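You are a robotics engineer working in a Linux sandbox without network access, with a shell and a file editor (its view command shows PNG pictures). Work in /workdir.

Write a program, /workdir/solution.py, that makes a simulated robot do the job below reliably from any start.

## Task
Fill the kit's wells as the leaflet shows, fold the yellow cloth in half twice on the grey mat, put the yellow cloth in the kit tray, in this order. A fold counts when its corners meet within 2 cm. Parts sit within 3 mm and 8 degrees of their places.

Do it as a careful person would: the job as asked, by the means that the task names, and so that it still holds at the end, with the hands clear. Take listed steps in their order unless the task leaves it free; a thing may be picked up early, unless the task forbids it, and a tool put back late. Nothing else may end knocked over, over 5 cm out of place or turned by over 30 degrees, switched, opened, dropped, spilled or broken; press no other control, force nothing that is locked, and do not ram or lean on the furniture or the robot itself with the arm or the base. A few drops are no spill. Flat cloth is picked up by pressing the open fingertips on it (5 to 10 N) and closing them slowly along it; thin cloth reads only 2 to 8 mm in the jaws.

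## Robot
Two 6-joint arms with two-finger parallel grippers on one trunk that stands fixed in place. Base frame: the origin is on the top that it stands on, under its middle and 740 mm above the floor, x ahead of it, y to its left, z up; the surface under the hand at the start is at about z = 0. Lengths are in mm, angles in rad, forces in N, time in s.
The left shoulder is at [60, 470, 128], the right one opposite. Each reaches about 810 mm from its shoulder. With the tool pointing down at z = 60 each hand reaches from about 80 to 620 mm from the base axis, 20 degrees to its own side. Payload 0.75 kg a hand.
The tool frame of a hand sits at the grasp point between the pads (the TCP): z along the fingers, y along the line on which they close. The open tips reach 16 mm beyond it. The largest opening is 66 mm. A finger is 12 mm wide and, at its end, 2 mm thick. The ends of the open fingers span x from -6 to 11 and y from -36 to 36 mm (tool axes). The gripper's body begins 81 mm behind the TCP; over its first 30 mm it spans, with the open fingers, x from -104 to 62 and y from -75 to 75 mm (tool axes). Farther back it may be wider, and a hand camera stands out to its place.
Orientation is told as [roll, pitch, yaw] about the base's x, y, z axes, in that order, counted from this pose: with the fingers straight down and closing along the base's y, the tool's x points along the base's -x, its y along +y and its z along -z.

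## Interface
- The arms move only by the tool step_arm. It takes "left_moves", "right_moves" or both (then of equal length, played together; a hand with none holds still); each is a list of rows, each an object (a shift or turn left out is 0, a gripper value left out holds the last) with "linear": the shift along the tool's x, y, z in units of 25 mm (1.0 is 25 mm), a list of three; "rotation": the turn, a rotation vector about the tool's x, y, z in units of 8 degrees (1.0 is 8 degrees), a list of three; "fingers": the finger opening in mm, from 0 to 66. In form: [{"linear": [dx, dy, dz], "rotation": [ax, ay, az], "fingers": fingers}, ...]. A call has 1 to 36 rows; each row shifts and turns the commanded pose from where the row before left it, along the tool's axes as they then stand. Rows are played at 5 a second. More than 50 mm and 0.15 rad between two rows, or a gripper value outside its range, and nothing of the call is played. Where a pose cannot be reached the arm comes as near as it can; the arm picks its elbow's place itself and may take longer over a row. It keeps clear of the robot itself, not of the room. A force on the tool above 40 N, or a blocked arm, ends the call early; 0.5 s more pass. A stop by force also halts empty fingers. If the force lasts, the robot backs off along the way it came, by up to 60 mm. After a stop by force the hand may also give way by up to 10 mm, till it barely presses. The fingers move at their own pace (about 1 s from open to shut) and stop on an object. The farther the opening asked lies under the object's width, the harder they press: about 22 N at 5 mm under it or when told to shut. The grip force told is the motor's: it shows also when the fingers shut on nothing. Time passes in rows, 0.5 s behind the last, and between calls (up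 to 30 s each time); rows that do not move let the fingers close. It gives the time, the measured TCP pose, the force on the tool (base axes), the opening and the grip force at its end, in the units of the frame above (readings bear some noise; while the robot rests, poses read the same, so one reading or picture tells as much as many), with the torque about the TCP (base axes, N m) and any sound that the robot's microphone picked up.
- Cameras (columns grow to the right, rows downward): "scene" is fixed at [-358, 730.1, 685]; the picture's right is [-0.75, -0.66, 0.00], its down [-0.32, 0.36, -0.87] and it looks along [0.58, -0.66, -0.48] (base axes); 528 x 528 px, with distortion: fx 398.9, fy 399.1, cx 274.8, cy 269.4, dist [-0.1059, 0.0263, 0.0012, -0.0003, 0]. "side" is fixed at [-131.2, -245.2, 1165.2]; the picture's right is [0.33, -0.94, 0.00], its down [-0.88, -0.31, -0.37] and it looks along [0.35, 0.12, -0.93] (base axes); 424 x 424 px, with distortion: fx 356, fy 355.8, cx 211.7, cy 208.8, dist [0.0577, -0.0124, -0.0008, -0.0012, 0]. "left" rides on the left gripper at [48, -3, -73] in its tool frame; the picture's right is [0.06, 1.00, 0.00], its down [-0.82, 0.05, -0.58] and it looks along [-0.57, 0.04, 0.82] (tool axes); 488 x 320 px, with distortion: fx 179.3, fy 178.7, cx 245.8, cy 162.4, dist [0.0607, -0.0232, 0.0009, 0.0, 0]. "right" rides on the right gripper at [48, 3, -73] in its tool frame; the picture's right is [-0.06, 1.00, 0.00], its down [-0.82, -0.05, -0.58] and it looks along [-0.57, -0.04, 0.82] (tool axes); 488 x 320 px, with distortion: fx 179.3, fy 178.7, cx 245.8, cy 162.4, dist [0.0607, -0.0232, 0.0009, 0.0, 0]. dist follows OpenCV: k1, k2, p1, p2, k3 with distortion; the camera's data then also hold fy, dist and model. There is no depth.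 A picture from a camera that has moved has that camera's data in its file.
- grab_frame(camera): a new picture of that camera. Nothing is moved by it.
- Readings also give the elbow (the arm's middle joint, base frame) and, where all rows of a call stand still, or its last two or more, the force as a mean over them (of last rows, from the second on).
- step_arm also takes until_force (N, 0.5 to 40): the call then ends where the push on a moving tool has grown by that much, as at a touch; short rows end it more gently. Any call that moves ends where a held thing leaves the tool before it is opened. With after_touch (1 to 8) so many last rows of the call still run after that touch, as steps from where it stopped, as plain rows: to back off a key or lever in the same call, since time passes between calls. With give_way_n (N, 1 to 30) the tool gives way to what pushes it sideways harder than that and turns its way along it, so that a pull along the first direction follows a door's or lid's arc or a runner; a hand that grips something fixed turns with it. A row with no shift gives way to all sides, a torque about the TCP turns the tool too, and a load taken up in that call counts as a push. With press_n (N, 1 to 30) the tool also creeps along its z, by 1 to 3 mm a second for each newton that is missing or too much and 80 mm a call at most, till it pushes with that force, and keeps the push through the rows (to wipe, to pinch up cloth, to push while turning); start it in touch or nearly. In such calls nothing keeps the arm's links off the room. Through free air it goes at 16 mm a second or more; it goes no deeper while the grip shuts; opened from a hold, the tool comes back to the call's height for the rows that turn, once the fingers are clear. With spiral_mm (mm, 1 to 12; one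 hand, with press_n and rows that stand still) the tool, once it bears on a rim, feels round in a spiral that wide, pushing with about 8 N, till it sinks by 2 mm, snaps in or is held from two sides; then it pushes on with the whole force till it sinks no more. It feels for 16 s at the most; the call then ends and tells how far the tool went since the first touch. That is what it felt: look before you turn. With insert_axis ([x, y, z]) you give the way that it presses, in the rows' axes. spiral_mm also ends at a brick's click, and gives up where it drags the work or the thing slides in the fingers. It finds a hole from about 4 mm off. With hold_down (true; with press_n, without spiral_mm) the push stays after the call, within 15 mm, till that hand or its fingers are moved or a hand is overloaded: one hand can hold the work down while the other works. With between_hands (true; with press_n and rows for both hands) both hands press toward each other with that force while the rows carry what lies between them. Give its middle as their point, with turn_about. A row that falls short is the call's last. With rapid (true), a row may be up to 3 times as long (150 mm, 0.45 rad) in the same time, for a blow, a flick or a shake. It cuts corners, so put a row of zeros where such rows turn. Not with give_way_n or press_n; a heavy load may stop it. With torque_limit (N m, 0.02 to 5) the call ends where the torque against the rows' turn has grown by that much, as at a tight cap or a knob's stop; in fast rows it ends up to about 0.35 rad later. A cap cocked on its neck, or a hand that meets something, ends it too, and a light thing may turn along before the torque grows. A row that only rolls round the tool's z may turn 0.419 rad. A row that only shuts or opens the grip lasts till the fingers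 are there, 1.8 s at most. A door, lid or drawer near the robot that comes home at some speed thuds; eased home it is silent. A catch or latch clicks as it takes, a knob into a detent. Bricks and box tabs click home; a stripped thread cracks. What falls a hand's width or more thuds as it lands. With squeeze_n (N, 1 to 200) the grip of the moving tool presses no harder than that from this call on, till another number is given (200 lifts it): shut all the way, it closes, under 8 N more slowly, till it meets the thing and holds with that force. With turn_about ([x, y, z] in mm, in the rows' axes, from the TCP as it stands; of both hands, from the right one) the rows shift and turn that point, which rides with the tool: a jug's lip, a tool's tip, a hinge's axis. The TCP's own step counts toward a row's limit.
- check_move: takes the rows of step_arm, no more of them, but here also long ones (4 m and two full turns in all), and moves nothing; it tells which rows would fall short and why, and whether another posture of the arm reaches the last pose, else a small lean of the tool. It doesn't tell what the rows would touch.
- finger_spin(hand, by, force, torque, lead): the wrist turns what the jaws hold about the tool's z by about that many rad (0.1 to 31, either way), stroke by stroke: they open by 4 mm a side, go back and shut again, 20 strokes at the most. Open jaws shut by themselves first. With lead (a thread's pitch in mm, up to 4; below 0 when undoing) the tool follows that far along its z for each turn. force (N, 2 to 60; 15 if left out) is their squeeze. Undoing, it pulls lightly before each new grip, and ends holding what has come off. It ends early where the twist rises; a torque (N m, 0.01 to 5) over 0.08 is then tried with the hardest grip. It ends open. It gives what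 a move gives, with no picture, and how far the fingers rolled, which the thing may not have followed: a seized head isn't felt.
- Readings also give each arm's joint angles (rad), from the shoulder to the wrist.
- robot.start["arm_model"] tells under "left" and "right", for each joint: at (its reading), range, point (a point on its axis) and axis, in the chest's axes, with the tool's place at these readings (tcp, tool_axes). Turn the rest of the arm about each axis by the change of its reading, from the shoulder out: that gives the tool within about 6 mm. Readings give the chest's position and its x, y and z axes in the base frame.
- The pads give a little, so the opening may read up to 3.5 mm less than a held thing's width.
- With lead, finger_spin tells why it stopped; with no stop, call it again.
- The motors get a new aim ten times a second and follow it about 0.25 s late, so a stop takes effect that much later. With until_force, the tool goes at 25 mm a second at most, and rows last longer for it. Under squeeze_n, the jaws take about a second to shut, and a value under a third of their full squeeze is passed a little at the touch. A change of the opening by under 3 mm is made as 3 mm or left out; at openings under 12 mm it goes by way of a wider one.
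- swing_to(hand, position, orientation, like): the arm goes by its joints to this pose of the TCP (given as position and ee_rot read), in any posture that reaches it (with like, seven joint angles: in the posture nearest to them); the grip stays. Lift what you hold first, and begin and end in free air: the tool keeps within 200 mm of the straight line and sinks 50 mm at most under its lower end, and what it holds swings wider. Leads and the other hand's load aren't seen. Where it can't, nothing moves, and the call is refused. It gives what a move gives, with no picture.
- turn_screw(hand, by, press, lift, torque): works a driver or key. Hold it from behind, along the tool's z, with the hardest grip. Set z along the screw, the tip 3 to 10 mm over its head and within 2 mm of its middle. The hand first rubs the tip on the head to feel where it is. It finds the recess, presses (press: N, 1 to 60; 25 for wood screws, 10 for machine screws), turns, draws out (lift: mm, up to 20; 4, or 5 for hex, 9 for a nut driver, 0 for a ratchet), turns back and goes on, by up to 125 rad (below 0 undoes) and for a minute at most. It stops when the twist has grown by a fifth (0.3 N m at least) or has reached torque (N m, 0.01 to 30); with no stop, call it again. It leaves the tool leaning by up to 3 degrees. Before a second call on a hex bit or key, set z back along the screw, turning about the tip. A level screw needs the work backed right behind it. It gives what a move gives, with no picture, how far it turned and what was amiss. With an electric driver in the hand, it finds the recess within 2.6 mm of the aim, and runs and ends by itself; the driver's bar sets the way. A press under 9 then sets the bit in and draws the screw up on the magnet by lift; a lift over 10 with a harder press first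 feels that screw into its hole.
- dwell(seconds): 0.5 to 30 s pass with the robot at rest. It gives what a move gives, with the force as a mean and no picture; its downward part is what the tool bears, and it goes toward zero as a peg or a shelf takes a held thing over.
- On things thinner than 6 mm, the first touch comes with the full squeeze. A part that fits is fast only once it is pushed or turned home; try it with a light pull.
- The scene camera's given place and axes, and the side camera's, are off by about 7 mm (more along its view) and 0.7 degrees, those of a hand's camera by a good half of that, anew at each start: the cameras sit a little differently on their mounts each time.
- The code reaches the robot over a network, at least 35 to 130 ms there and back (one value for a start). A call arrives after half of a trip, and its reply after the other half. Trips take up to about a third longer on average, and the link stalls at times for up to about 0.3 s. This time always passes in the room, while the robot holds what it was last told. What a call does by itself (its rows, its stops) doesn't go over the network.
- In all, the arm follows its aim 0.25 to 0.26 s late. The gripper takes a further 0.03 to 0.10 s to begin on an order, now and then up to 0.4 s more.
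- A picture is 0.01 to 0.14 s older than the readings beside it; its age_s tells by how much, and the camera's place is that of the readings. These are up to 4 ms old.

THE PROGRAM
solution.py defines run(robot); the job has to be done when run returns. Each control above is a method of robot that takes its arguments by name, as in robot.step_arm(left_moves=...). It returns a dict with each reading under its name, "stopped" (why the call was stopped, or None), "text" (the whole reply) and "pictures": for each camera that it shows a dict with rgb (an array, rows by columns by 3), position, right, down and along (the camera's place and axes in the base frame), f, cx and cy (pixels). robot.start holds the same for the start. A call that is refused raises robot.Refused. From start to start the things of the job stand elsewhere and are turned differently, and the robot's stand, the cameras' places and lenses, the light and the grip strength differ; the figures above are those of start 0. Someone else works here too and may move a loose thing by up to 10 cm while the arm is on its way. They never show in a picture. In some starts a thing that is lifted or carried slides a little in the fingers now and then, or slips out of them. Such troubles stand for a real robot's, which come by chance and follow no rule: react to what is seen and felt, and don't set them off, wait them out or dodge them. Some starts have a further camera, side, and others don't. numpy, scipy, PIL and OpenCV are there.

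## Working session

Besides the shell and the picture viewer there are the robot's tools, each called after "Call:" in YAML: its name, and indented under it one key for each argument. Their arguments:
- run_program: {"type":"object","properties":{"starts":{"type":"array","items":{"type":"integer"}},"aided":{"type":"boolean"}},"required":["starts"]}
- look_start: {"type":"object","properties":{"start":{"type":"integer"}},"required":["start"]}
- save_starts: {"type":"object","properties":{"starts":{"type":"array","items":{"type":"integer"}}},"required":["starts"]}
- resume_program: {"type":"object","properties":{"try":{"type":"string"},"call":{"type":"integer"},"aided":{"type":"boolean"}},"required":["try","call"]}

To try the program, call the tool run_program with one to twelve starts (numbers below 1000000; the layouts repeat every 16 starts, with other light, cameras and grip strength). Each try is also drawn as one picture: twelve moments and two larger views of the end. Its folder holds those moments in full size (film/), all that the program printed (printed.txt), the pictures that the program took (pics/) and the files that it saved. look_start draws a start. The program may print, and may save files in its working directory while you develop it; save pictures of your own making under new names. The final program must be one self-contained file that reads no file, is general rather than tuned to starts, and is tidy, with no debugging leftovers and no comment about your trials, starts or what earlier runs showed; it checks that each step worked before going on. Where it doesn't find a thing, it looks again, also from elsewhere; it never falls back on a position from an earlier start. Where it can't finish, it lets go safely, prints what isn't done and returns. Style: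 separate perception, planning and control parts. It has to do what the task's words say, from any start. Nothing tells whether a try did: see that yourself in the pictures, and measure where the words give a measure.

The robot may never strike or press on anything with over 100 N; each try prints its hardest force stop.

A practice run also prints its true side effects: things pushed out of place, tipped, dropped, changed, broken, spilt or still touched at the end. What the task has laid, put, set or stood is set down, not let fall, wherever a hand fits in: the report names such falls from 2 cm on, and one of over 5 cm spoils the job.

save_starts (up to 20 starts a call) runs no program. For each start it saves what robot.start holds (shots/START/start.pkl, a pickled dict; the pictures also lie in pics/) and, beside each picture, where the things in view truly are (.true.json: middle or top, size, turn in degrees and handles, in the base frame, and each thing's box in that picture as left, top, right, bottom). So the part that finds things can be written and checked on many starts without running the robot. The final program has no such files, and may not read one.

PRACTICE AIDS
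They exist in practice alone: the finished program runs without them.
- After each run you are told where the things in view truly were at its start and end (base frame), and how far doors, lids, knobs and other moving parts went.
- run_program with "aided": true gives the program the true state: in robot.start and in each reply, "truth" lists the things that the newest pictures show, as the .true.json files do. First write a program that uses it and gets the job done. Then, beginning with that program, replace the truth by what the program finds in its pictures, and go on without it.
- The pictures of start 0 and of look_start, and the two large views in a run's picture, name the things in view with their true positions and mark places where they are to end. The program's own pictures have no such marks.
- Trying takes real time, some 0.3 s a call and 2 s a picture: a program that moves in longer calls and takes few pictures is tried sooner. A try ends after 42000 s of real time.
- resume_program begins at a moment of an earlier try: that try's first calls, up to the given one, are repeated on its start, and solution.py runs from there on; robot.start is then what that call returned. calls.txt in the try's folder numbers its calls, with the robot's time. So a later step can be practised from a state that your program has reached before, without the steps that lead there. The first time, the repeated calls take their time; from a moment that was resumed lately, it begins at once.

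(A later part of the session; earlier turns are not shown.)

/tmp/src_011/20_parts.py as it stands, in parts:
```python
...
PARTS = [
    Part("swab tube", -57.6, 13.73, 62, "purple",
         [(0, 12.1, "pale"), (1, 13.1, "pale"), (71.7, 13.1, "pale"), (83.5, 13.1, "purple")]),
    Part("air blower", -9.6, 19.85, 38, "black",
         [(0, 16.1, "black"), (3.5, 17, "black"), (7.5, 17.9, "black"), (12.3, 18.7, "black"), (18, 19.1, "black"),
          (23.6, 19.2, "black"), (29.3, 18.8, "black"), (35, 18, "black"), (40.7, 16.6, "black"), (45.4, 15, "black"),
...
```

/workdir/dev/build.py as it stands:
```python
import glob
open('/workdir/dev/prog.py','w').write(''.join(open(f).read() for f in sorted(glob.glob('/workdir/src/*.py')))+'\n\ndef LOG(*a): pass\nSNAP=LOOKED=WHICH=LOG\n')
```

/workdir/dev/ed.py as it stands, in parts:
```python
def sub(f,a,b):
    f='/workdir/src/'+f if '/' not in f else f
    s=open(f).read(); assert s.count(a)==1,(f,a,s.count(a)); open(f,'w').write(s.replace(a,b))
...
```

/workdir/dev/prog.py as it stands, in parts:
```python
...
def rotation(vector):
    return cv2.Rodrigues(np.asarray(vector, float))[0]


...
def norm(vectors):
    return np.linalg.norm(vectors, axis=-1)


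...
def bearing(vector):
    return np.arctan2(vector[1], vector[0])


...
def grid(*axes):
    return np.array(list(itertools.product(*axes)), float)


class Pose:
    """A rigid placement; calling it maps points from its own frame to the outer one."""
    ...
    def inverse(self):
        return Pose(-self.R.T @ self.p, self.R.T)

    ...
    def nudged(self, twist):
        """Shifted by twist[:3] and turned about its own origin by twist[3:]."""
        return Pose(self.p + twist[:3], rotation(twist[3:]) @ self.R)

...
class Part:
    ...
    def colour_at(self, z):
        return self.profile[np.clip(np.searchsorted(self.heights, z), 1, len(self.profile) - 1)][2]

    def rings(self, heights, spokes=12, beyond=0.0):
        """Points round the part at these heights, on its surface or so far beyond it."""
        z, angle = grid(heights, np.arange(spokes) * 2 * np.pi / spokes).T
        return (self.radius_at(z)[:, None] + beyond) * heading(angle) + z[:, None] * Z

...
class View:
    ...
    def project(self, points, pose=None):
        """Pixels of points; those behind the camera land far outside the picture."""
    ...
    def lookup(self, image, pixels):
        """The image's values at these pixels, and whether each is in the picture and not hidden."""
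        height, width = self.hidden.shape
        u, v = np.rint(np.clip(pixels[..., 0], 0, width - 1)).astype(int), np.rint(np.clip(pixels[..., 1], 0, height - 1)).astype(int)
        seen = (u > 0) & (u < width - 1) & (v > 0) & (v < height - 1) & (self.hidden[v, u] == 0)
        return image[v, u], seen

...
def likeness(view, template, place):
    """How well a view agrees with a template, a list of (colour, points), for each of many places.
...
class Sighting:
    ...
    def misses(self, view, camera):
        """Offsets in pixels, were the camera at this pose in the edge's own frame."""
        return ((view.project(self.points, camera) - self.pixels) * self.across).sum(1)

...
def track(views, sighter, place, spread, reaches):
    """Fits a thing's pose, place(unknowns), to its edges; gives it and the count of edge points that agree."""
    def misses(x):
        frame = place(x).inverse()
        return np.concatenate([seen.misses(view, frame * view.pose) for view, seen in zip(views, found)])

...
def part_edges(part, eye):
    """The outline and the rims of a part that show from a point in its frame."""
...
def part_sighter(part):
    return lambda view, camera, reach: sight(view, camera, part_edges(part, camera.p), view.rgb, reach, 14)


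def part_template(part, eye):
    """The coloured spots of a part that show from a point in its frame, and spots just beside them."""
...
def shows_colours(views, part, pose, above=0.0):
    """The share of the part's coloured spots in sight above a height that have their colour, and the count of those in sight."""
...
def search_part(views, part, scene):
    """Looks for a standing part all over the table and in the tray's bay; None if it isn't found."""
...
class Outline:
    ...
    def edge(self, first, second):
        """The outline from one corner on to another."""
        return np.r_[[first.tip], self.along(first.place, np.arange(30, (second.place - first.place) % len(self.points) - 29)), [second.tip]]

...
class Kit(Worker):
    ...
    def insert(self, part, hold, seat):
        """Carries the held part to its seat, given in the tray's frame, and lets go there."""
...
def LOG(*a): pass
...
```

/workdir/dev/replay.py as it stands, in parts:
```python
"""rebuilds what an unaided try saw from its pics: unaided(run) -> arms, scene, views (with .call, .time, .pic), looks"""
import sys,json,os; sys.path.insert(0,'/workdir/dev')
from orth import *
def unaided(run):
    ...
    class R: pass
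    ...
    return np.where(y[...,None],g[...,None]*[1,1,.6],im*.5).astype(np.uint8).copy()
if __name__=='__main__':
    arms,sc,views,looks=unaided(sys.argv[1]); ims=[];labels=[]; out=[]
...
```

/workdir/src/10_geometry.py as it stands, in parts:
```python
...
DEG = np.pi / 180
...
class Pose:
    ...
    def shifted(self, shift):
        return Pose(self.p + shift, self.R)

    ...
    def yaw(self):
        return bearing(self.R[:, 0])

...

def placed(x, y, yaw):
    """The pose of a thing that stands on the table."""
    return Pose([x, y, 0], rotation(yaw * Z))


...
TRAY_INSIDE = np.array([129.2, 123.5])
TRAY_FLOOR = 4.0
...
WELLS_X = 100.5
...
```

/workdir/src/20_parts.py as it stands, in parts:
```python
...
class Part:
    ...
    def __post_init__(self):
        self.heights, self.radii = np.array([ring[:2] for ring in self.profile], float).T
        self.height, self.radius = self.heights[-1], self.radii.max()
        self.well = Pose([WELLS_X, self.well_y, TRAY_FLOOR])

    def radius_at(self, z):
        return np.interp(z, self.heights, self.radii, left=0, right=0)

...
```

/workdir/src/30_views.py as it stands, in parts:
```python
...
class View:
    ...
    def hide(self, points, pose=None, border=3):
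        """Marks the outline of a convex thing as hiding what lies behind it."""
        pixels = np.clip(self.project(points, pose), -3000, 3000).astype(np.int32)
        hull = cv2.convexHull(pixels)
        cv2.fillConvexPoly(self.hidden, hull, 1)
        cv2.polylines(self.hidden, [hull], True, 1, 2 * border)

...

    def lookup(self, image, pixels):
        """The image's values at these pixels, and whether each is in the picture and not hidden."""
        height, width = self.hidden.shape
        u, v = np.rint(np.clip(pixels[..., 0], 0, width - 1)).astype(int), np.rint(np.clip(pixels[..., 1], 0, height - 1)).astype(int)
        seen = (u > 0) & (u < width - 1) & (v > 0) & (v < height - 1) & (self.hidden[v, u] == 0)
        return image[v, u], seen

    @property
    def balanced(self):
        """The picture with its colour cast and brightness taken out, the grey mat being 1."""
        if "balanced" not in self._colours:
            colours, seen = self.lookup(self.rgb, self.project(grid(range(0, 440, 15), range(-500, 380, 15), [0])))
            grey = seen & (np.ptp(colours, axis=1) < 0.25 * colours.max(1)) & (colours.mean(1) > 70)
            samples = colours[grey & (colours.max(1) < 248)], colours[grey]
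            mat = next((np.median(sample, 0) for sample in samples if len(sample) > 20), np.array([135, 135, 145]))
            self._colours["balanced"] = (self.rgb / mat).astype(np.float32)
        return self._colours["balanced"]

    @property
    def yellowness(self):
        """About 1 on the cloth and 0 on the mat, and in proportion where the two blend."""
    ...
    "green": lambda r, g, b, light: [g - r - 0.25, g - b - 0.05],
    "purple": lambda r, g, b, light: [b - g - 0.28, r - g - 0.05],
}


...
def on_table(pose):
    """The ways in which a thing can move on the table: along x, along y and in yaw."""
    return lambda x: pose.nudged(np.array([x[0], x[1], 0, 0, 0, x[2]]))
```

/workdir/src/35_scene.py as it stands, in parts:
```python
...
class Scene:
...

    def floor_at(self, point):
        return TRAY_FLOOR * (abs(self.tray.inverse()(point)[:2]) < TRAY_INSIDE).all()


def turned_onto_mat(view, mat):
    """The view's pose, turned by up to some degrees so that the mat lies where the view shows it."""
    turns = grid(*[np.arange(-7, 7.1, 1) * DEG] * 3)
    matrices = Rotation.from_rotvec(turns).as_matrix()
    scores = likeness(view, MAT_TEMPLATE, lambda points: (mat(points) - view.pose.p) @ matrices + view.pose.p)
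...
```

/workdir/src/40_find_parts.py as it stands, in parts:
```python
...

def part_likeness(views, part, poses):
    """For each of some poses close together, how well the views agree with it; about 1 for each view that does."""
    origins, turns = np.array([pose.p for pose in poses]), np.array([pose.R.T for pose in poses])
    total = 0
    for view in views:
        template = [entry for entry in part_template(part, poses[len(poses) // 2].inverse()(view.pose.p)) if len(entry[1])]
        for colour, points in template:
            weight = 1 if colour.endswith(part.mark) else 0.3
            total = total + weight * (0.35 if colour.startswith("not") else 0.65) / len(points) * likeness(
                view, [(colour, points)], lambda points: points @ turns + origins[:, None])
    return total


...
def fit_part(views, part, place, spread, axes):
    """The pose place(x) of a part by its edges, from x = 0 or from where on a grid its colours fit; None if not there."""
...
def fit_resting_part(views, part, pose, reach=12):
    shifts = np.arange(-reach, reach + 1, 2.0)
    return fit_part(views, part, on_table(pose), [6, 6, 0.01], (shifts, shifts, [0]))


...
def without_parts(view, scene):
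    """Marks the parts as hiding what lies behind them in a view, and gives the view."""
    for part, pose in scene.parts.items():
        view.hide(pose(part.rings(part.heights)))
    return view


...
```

View /tmp/s.png

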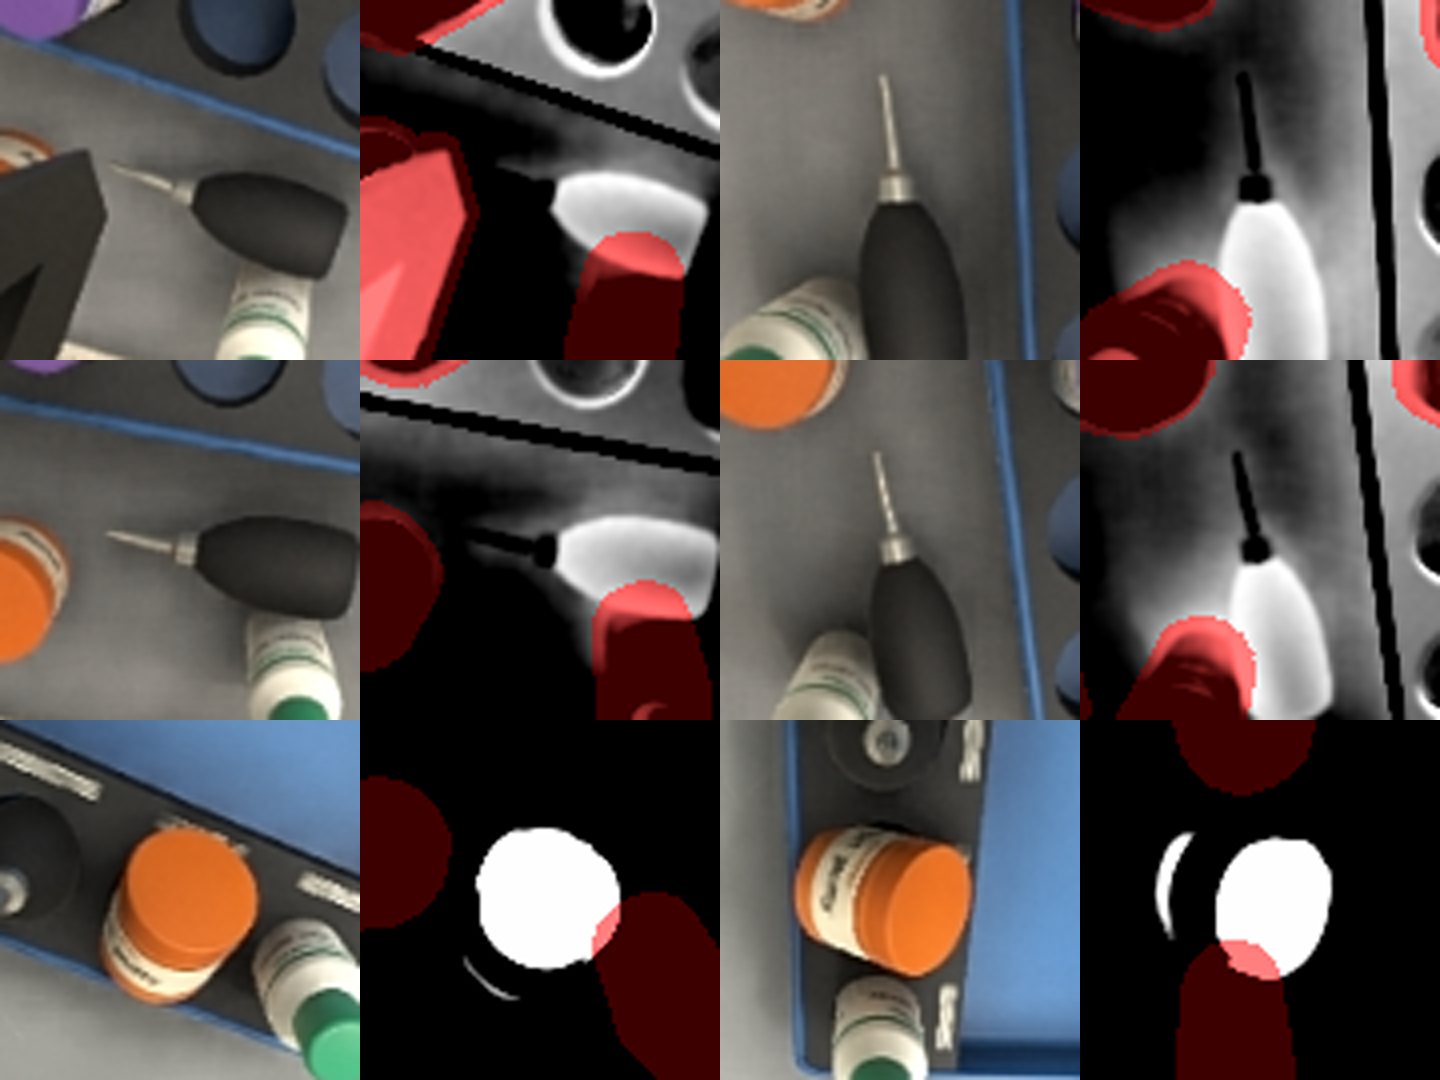

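```bash
cd /tmp; cat > /tmp/loose.py <<'E'
import sys; sys.path.insert(0,'/workdir/dev')
from replay import *
import time
def leaning(foot, tilt, way):
    return Pose(foot, rotation(way * Z) @ rotation(tilt * Y))
POSTURES=[leaning([0,0,0],tilt*DEG,way) for tilt,count in ((0,1),(30,7),(60,11),(92,14),(180,1)) for way in np.arange(count)*2*np.pi/count]
def middle_of(part): return np.mean([z for z in np.arange(1,part.height) if part.colour_at(z)==part.mark])*Z
def edginess(view):
    if 'edge' not in view._colours:
        g=np.gradient(cv2.GaussianBlur(view.balanced,(0,0),0.6),axis=(0,1)); m=np.sqrt(g[0]**2+g[1]**2).max(-1)
        view._colours['edge']=cv2.GaussianBlur(np.clip(m/0.08,0,1),(0,0),0.8)
    return view._colours['edge']
def score(views,part,guess,origins,turns):
    total=0
    for view in views:
        eye=guess.inverse()(view.pose.p); edginess(view)
        for colour,points in part_template(part,eye)+[('edge',part_edges(part,eye).points)]:
            weight=(1 if colour.endswith(part.mark) else 0.3)*(0.35 if colour.startswith('not') else 0.65) if colour!='edge' else 1
            if len(points): total=total+weight/len(points)*likeness(view,[(colour,points)],lambda p:p@turns+origins[:,None])
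    return total/len(views)
def climb(views,part,guess,middle,steps,turn):
    x=grid(steps,steps,steps,turn,turn,[0]); R=guess.R@Rotation.from_rotvec(x[:,3:]).as_matrix(); p=guess(middle)+x[:,:3]-R@middle
    s=score(views,part,guess,p,R.transpose(0,2,1)); k=s.argmax(); return s[k],Pose(p[k],R[k])
def agreement(views,part,pose):
    found=total=0
    for view in views:
        camera=pose.inverse()*view.pose; edge=part_edges(part,camera.p)
        total+=view.lookup(view.hidden,view.project(edge.points,camera))[1].sum()
        found+=(abs(part_sighter(part)(view,camera,2).misses(view,camera))<0.7).sum()
    return found/max(total,1),total
def search(views,part,scene,say=print):
    spots=grid(np.arange(20,640,8),np.arange(-620,400,8),np.arange(10,130,10)); scores=0
    for view in views:
        mark=view.colour(part.mark); blob=cv2.GaussianBlur(mark,(0,0),part.radius/4)-0.6*cv2.GaussianBlur(mark,(0,0),part.radius)-0.4
        scores=scores+np.multiply(*view.lookup(blob,view.project(spots)))
    middle=middle_of(part); out=[]
    for _ in range(4):
        spot=spots[scores.argmax()]; s=scores.max(); scores[norm((spots-spot)*[1,1,.5])<35]=-np.inf
        near=sorted((v for v in views if v.lookup(v.hidden,v.project(spot))[1]),key=lambda v:norm(v.pose.p-spot))[:5]
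        if len(near)<2: continue
        guesses=sorted((climb(near,part,Pose(spot-posture(middle),posture.R),middle,np.arange(-12,13,4),[0]) for posture in POSTURES),key=lambda g:-g[0]); say(' spot',spot,round(s,2),len(near))
        for like,guess in guesses[:6]:
            for st,tu in ((3,8),(2,5),(1.5,3)): l2,guess=climb(near,part,guess,middle,[-st,0,st],np.arange(-2,3)*tu*DEG)
            pose,agreeing=track(near,part_sighter(part),lambda x: guess*Pose(middle).nudged(np.r_[x,0])*Pose(-middle),[4,4,4,.1,.1],(3,2))
            a,n=agreement(near,part,pose); l=climb(near,part,pose,middle,[0],[0])[0]; sh=shows_colours(near,part,pose)
            say('    ',round(like,2),round(l2,2),'->',pose.p,round(np.arccos(pose.R[2,2])/DEG),round(bearing(pose.R[:,2])/DEG),'edges',round(a,2),n,'like',round(l,2),'col',round(sh[0],2),'low',round(pose(part.rings(part.heights))[:,2].min(),1))
            out.append((a,l,pose))
    return out
if __name__=='__main__':
    for run,part,pics in (('045_start212',PARTS[1],('070','073')),('045_start212',PARTS[1],('084','086')),('045_start215',PARTS[4],('133','135'))):
        arms,sc,views,looks=unaided(run); t=time.time()
        sc.parts={p:search_part(views[:16],p,sc) for p in PARTS}; k=PARTS.index(part)
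        for p in PARTS[:k]: sc.parts[p]=sc.tray*p.well
        del sc.parts[part]
        V=[v for v in views if v.pic in pics]; print(run,pics,time.time()-t); t=time.time()
        search(V,part,sc); print(time.time()-t)
E
python3 /tmp/loose.py
```

```text
045_start212 ('070', '073') 2.3345787525177
 spot [ 300. -212.   10.] 0.72 2
     0.97 1.14 -> [ 304.  -167.6   12.6] 88 -91 edges 0.55 71 like 1.2 col 0.99 low -5.9
     0.95 1.08 -> [ 309.9 -217.1    6. ] 71 141 edges 0.37 102 like 1.07 col 0.85 low -9.1
     0.94 1.0 -> [ 268.8 -226.7   22.1] 95 31 edges 0.21 136 like 0.99 col 0.86 low 0.8
     0.93 1.02 -> [ 275.5 -218.9   -6.9] 49 21 edges 0.37 98 like 0.99 col 0.79 low -19.0
     0.93 1.11 -> [ 306.2 -212.1   -3.9] 13 49 edges 0.34 124 like 1.09 col 0.82 low -7.5
     0.9 1.06 -> [ 263.  -199.5   13.6] 77 7 edges 0.32 100 like 1.01 col 0.84 low -2.1
 spot [ 276. -212.   70.] 0.57 2
     0.94 1.07 -> [ 268.1 -195.3   30.5] 43 -2 edges 0.4 98 like 1.05 col 0.73 low 19.5
     0.9 1.06 -> [ 266.2 -192.7   32.7] 44 -5 edges 0.33 98 like 1.05 col 0.68 low 21.5
     0.88 0.99 -> [ 307.9 -219.7   55.4] 93 143 edges 0.21 92 like 0.97 col 0.74 low 35.1
     0.87 0.89 -> [ 297.3 -192.4   76.7] 89 -128 edges 0.34 80 like 0.85 col 0.62 low 57.8
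     0.87 1.03 -> [ 252.  -196.4   47.5] 70 1 edges 0.27 88 like 1.0 col 0.68 low 32.4
     0.86 0.96 -> [ 295.5 -216.    39.4] 22 117 edges 0.21 124 like 0.95 col 0.83 low 33.4
2.0895984172821045
045_start212 ('084', '086') 1.914027452468872
 spot [ 308. -212.   10.] 0.78 2
     1.11 1.12 -> [ 306.2 -208.8  -15.1] 18 50 edges 0.31 124 like 1.1 col 0.92 low -20.1
     1.05 1.16 -> [ 304.2 -167.6    6.9] 87 -91 edges 0.53 88 like 1.23 col 0.99 low -11.1
     1.0 1.13 -> [ 311.1 -215.9  -24.3] 34 66 edges 0.38 112 like 1.05 col 0.8 low -33.3
     0.97 1.11 -> [ 305.2 -207.9  -11.1] 8 50 edges 0.23 124 like 1.09 col 0.97 low -13.2
     0.95 1.04 -> [ 314.  -187.8  -31.6] 41 -104 edges 0.29 126 like 1.03 col 1.0 low -42.1
     0.94 1.11 -> [ 310.5 -215.7  -23.8] 34 65 edges 0.39 112 like 1.07 col 0.82 low -32.9
 spot [ 284. -220.   70.] 0.48 2
     0.95 0.99 -> [ 265.2 -211.9   50. ] 53 11 edges 0.28 92 like 0.92 col 0.52 low 37.3
     0.94 0.98 -> [ 255.1 -219.7   69.3] 86 17 edges 0.37 112 like 0.94 col 0.57 low 51.5
     0.9 0.97 -> [ 263.5 -213.2   53.1] 59 14 edges 0.42 88 like 0.93 col 0.49 low 39.6
     0.9 1.01 -> [ 299.  -214.6   32.8] 14 118 edges 0.25 126 like 0.97 col 0.84 low 29.0
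     0.88 0.84 -> [ 311.9 -200.4   36.5] 43 -180 edges 0.21 122 like 0.84 col 0.74 low 25.6
     0.87 0.96 -> [ 293.5 -182.1   43.8] 59 -90 edges 0.34 110 like 0.95 col 0.72 low 30.1
 spot [ 228. -324.   50.] 0.34 2
     0.67 0.79 -> [ 228.3 -326.8   36.2] 35 73 edges 0.33 117 like 0.78 col 0.61 low 27.1
     0.65 0.85 -> [ 230.  -337.1   39.9] 99 72 edges 0.24 76 like 0.81 col 0.57 low 16.5
     0.64 0.81 -> [ 232.3 -339.1   30.3] 88 74 edges 0.22 72 like 0.81 col 0.58 low 12.0
     0.63 0.82 -> [ 242.  -323.3   32.6] 28 117 edges 0.24 126 like 0.79 col 0.68 low 25.2
     0.61 0.71 -> [ 246.8 -327.6   49.9] 127 141 edges 0.22 130 like 0.72 col 0.55 low -9.7
     0.61 0.71 -> [ 247.  -317.5   34.6] 13 143 edges 0.21 121 like 0.71 col 0.76 low 31.0
2.9970438480377197
045_start215 ('133', '135') 1.8840665817260742
 spot [ 220. -172.   50.] 1.71 2
     1.86 1.95 -> [ 221.3 -164.3   12.6] 11 -114 edges 0.5 136 like 1.94 col 1.0 low 8.5
     1.86 1.91 -> [ 245.6 -170.6   21.6] 45 -180 edges 0.81 154 like 1.83 col 0.9 low 6.9
     1.84 1.94 -> [ 223.  -161.7    9.7] 14 -118 edges 0.52 130 like 1.93 col 1.0 low 4.7
     1.78 1.93 -> [ 222.6 -162.7   12.3] 14 -118 edges 0.51 130 like 1.94 col 1.0 low 7.4
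     1.77 1.93 -> [ 245.6 -170.6   21.5] 45 -180 edges 0.81 154 like 1.81 col 0.9 low 6.9
     1.75 1.92 -> [ 245.3 -170.4   21.2] 45 -179 edges 0.82 154 like 1.79 col 0.9 low 6.5
 spot [ 220. -140.   10.] 0.63 2
     1.48 1.63 -> [ 234.6 -186.8   21.1] 84 122 edges 0.19 160 like 1.63 col 0.92 low -0.7
     1.47 1.53 -> [ 242.1 -180.8   14.5] 84 136 edges 0.27 160 like 1.5 col 0.94 low -7.3
     1.45 1.58 -> [ 214.1 -122.6   24.6] 85 -79 edges 0.21 160 like 1.58 col 0.93 low 2.8
     1.43 1.53 -> [ 217.7 -135.9  -26. ] 26 -88 edges 0.42 142 like 1.56 col 1.0 low -35.0
     1.41 1.59 -> [ 235.9 -186.    22.5] 80 126 edges 0.24 160 like 1.6 col 0.9 low 1.1
     1.4 1.63 -> [ 238.1 -184.6   16.7] 82 124 edges 0.19 160 like 1.5 col 0.92 low -4.8
 spot [ 220. -188.  120.] 0.18 2
     1.26 1.3 -> [ 213.  -175.3   69.2] 26 -48 edges 0.2 142 like 1.33 col 0.74 low 60.0
     1.25 1.53 -> [ 220.6 -174.5   62.2] 17 -156 edges 0.23 98 like 1.43 col 0.75 low 55.9
     1.19 1.3 -> [ 215.6 -173.3   65.6] 13 -170 edges 0.19 98 like 1.35 col 0.71 low 60.8
     1.14 1.16 -> [ 213.2 -172.7   61.8] 20 -73 edges 0.33 98 like 1.26 col 0.7 low 54.6
     1.06 1.12 -> [ 201.2 -145.2  124.1] 118 -73 edges 0.22 148 like 1.02 col 0.48 low 83.8
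     1.0 0.97 -> [ 242.4 -171.8   91.9] 75 -162 edges 0.18 160 like 0.92 col 0.5 low 70.9
2.1855807304382324
```

```bash
cd /workdir; cat dev/ed.py; cat > /tmp/e1.py <<'E'
import sys; sys.path.insert(0,'/workdir/dev')
from ed import *
sub('10_geometry.py','''    @property
    def facing(self):''','''    @property
    def tilt(self):
        return np.arccos(np.clip(self.R[2, 2], -1, 1))

    @property
    def facing(self):''')
sub('10_geometry.py','''def placed(x, y, yaw):
    """The pose of a thing that stands on the table."""
    return Pose([x, y, 0], rotation(yaw * Z))
''','''def placed(x, y, yaw, tilt=0.0):
    """The pose of a thing that stands on the table, or is tilted along its yaw."""
    return Pose([x, y, 0], rotation(yaw * Z) @ rotation(tilt * Y))
''')
sub('20_parts.py','''        self.well = Pose([WELLS_X, self.well_y, TRAY_FLOOR])
''','''        self.well = Pose([WELLS_X, self.well_y, TRAY_FLOOR])
        self.mark_middle = np.mean([z for z in np.arange(self.height) if self.colour_at(z) == self.mark]) * Z
        self.hull = self.rings(self.heights)
''')
sub('30_views.py','''    "purple": lambda r, g, b, light: [b - g - 0.28, r - g - 0.05],
''','''    "purple": lambda r, g, b, light: [b - g - 0.28, r - g - 0.05],
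    "edge": lambda *channels: [cv2.GaussianBlur(np.hypot(*np.gradient(channels, axis=(1, 2))).max(0).clip(0, 0.08), (0, 0), 0.8)],
''')
sub('35_scene.py','''    def floor_at(self, point):
        return TRAY_FLOOR * (abs(self.tray.inverse()(point)[:2]) < TRAY_INSIDE).all()
''','''    def floor_at(self, point):
        return TRAY_FLOOR * (abs(self.tray.inverse()(point)[:2]) < TRAY_INSIDE).all()

    def let_down(self, part, pose):
        """The part's pose moved along z till it rests on the table; in the tray it may lie higher than the floor."""
        lowest, floor = pose(part.hull)[:, 2].min(), self.floor_at(pose(part.mark_middle))
        return pose.shifted((floor - lowest) * (lowest < floor or not floor) * Z)
''')
sub('40_find_parts.py','''def part_likeness(views, part, poses):
    """For each of some poses close together, how well the views agree with it; about 1 for each view that does."""
    origins, turns = np.array([pose.p for pose in poses]), np.array([pose.R.T for pose in poses])
    total = 0
    for view in views:
        template = [entry for entry in part_template(part, poses[len(poses) // 2].inverse()(view.pose.p)) if len(entry[1])]
        for colour, points in template:
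            weight = 1 if colour.endswith(part.mark) else 0.3
            total = total + weight * (0.35 if colour.startswith("not") else 0.65) / len(points) * likeness(
                view, [(colour, points)], lambda points: points @ turns + origins[:, None])
    return total
''','''def part_likeness(views, part, poses, by_edges=False):
    """For each of some poses close together, how well the views agree with it: by its colours, and also by its edges if asked."""
    origins, turns = np.array([pose.p for pose in poses]), np.array([pose.R.T for pose in poses])
    weights = {part.mark: 0.65, "not " + part.mark: 0.35, "edge": 1.5}
    total = np.zeros(len(poses))
    for view in views:
        eye = poses[len(poses) // 2].inverse()(view.pose.p)
        for colour, points in part_template(part, eye) + ([("edge", part_edges(part, eye).points)] if by_edges else []):
            weight = weights.get(colour, 0.105 if colour.startswith("not") else 0.195) / max(len(points), 1)
            total += weight * likeness(view, [(colour, points)], lambda points: points @ turns + origins[:, None])
    return total
''')
sub('40_find_parts.py','''    return fit_part(views, part, on_table(pose), [6, 6, 0.01], (shifts, shifts, [0]))
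''','''    return fit_part(views, part, on_table(pose), [6, 6, 0.01 + 0.05 * pose.tilt], (shifts, shifts, [0]))
''')
sub('40_find_parts.py','view.hide(pose(part.rings(part.heights)))','view.hide(pose(part.hull))')
open('/workdir/src/40_find_parts.py','a').write('''

# The ways in which a part that has fallen is first taken to lean or lie.
POSTURES = [placed(0, 0, yaw, tilt * DEG) for tilt, count in ((0, 1), (30, 7), (60, 11), (93, 16)) for yaw in np.arange(count) * 2 * np.pi / count]


def edge_share(views, part, pose):
    """The share of the part's edges in sight that the views show where they belong."""
    shown, in_sight = 0, 20
    for view in views:
        camera = pose.inverse() * view.pose
        in_sight += view.lookup(view.hidden, view.project(part_edges(part, camera.p).points, camera))[1].sum()
        shown += (abs(part_sighter(part)(view, camera, 2).misses(view, camera)) < 0.8).sum()
    return shown / in_sight


def fit_fallen_part(views, part, scene, spot):
    """Poses that may be the part's if its mark is near a spot: the likeliest postures, each refined on grids and then by its edges."""
    def moves_of(pose):
        return lambda x: scene.let_down(part, pose * Pose(part.mark_middle).nudged(np.r_[x, 0]) * Pose(-part.mark_middle))

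    def best_near(pose, shifts, turns):
        poses = list(map(moves_of(pose), grid(shifts, shifts, shifts, turns, turns)))
        scores = part_likeness(views, part, poses, by_edges=True)
        return scores.max(), poses[scores.argmax()]

    guesses = [best_near(posture.shifted(spot - posture(part.mark_middle)), np.arange(-10, 11, 5), [0]) for posture in POSTURES]
    for _, pose in sorted(guesses, key=lambda guess: -guess[0])[:7]:
        for step in (3, 2):
            pose = best_near(pose, [-step, 0, step], np.arange(-2, 3) * 2.5 * step * DEG)[1]
        yield track(views, part_sighter(part), moves_of(pose), [4, 4, 4, 0.1, 0.1], (4, 3, 2))[0]


def search_fallen_part(views, part, scene):
    """Looks for a part that may stand, lean or lie anywhere on the table or the tray; None if it isn't found."""
    spots, votes, fits = grid(np.arange(20, 640, 8), np.arange(-620, 400, 8), np.arange(10, 130, 10)), 0, [(0.4, None)]
    for view in views:
        fine, coarse = (cv2.GaussianBlur(view.colour(part.mark), (0, 0), part.radius * share) for share in (0.25, 1))
        votes = votes + np.multiply(*view.lookup(fine - 0.6 * coarse - 0.4, view.project(spots)))
    for _ in range(4):
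        spot = spots[votes.argmax()]
        votes[norm((spots - spot) * [1, 1, 0.5]) < 35] = -np.inf
        near = sorted((view for view in views if view.lookup(view.hidden, view.project(spot))[1]), key=lambda view: norm(view.pose.p - spot))[:4]
        if len(near) > 1 and max(share for share, _ in fits) < 0.55:
            fits += [(edge_share(near, part, pose) * shows_colours(near, part, pose)[0], pose) for pose in fit_fallen_part(near, part, scene, spot)]
    LOG("fits", [(round(share, 2), pose.p.round(), round(pose.tilt / DEG), round(bearing(pose.R[:, 2]) / DEG)) for share, pose in sorted(fits[1:], key=lambda fit: -fit[0])[:4]])
    pose = max(fits, key=lambda fit: fit[0])[1]
    return pose and scene.let_down(part, placed(*pose.p[:2], bearing(pose.R[:, 2]), pose.tilt * (pose.tilt > 10 * DEG)).shifted(pose.p[2] * Z))
''')
E
python3 /tmp/e1.py; python3 dev/build.py; cat > /tmp/l3.py <<'E'
import sys; sys.path.insert(0,'/workdir/dev')
from replay import *
import time
P.LOG=lambda *a: a[0]=='fits' and print('   ',*a)
for run,part,pics in (('045_start212',PARTS[1],('070','073')),('045_start212',PARTS[1],('084','086')),('045_start212',PARTS[1],('070','073','084','086')),('045_start215',PARTS[4],('133','135')),('045_start215',PARTS[4],('146','149'))):
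    arms,sc,views,looks=unaided(run); V=[v for v in views if v.pic in pics]; print(run,pics); t=time.time()
    p=search_fallen_part(V,part,sc); print(p and (p.p,p.R[:,2]*100),time.time()-t)
E
python3 /tmp/l3.py
```

```text
def sub(f,a,b):
    f='/workdir/src/'+f if '/' not in f else f
    s=open(f).read(); assert s.count(a)==1,(f,a,s.count(a)); open(f,'w').write(s.replace(a,b))
def block(f,start,end,new):
    f='/workdir/src/'+f if '/' not in f else f
    s=open(f).read(); a=s.index(start); b=s.index(end,a+1) if end else len(s); open(f,'w').write(s[:a]+new+s[b:])
045_start212 ('070', '073')
    fits [(np.float64(0.29), array([ 307., -216.,   15.]), 70, 143), (np.float64(0.29), array([ 306., -211.,    2.]), 8, 109), (np.float64(0.29), array([ 307., -217.,   15.]), 72, 142), (np.float64(0.28), array([ 307., -217.,   16.]), 78, 140)]
None 3.0670504570007324
045_start212 ('084', '086')
    fits [(np.float64(0.52), array([ 302., -169.,   23.]), 98, -90), (np.float64(0.44), array([ 302., -169.,   18.]), 86, -91), (np.float64(0.26), array([ 302., -213.,    6.]), 23, 54), (np.float64(0.26), array([ 303., -211.,    3.]), 12, 32)]
(array([ 302.1, -168.5,   22.7]), array([  0.7, -99. , -14. ])) 4.363628387451172
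045_start212 ('070', '073', '084', '086')
    fits [(np.float64(0.57), array([ 302., -168.,   22.]), 97, -89), (np.float64(0.24), array([ 304., -211.,    3.]), 11, 45), (np.float64(0.22), array([ 260., -215.,   17.]), 83, 11), (np.float64(0.21), array([ 308., -217.,   16.]), 77, 141)]
(array([ 301.7, -168.3,   22.1]), array([  2.1, -99.3, -11.5])) 2.3675453662872314
045_start215 ('133', '135')
    fits [(np.float64(0.69), array([ 246., -171.,   22.]), 45, -180), (np.float64(0.68), array([ 246., -171.,   22.]), 45, -180), (np.float64(0.67), array([ 246., -171.,   22.]), 45, -180), (np.float64(0.65), array([ 246., -171.,   22.]), 45, -180)]
(array([ 245.7, -170.7,   21.6]), array([-71.1,  -0.2,  70.3])) 1.3742167949676514
045_start215 ('146', '149')
    fits [(np.float64(0.57), array([ 235., -154.,   17.]), 36, -136), (np.float64(0.53), array([ 229., -159.,   12.]), 25, -132), (np.float64(0.51), array([ 227., -156.,   16.]), 28, -121), (np.float64(0.5), array([ 242., -170.,   24.]), 43, -174)]
(array([ 235. , -154.5,   17.2]), array([-42.6, -41.1,  80.6])) 2.6388492584228516
```

```bash
cd /workdir; python3 - <<'E'
import sys; sys.path.insert(0,'/workdir/dev')
from ed import *
sub('40_find_parts.py','np.arange(-10, 11, 5), [0])','np.arange(-15, 16, 5), [0])')
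sub('40_find_parts.py','key=lambda guess: -guess[0])[:7]:','key=lambda guess: -guess[0])[:12]:')
sub('40_find_parts.py','for step in (3, 2):','for step in (4, 3, 2):')
E
python3 dev/build.py; python3 /tmp/l3.py | sed 's/np.float64//g; s/array//g'
```

```text
045_start212 ('070', '073')
    fits [((0.5), ([ 302., -168.,   23.]), 98, -89), ((0.32), ([ 307., -216.,   15.]), 69, 143), ((0.29), ([ 261., -189.,   16.]), 78, 2), ((0.29), ([ 261., -189.,   16.]), 78, 2)]
(([ 302.2, -168.3,   22.7]), ([  2.3, -99. , -13.8])) 6.535223722457886
045_start212 ('084', '086')
    fits [((0.54), ([ 301., -169.,   23.]), 98, -89), ((0.53), ([ 303., -169.,   23.]), 98, -90), ((0.52), ([ 303., -169.,   23.]), 98, -90), ((0.26), ([ 304., -210.,    1.]), 4, 42)]
(([ 301.2, -168.5,   22.7]), ([  2. , -99. , -13.9])) 9.771270036697388
045_start212 ('070', '073', '084', '086')
    fits [((0.56), ([ 302., -168.,   22.]), 98, -89), ((0.54), ([ 303., -168.,   22.]), 98, -90), ((0.26), ([ 261., -200.,   16.]), 76, 7), ((0.25), ([ 304., -212.,    3.]), 11, 45)]
(([ 302.2, -168.4,   22.5]), ([  1.1, -99.1, -13.2])) 4.847164869308472
045_start215 ('133', '135')
    fits [((0.69), ([ 246., -171.,   22.]), 45, -180), ((0.67), ([ 246., -171.,   21.]), 45, -180), ((0.67), ([ 246., -171.,   22.]), 45, -180), ((0.67), ([ 246., -171.,   22.]), 45, -180)]
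(([ 245.6, -170.7,   21.6]), ([-71. ,  -0.3,  70.4])) 2.8803529739379883
045_start215 ('146', '149')
    fits [((0.57), ([ 235., -155.,   18.]), 37, -136), ((0.53), ([ 228., -159.,   13.]), 24, -131), ((0.52), ([ 239., -161.,   19.]), 38, -153), ((0.5), ([ 228., -160.,   17.]), 26, -132)]
(([ 235. , -154.6,   17.6]), ([-43.3, -41.5,  80.1])) 6.328377962112427
```

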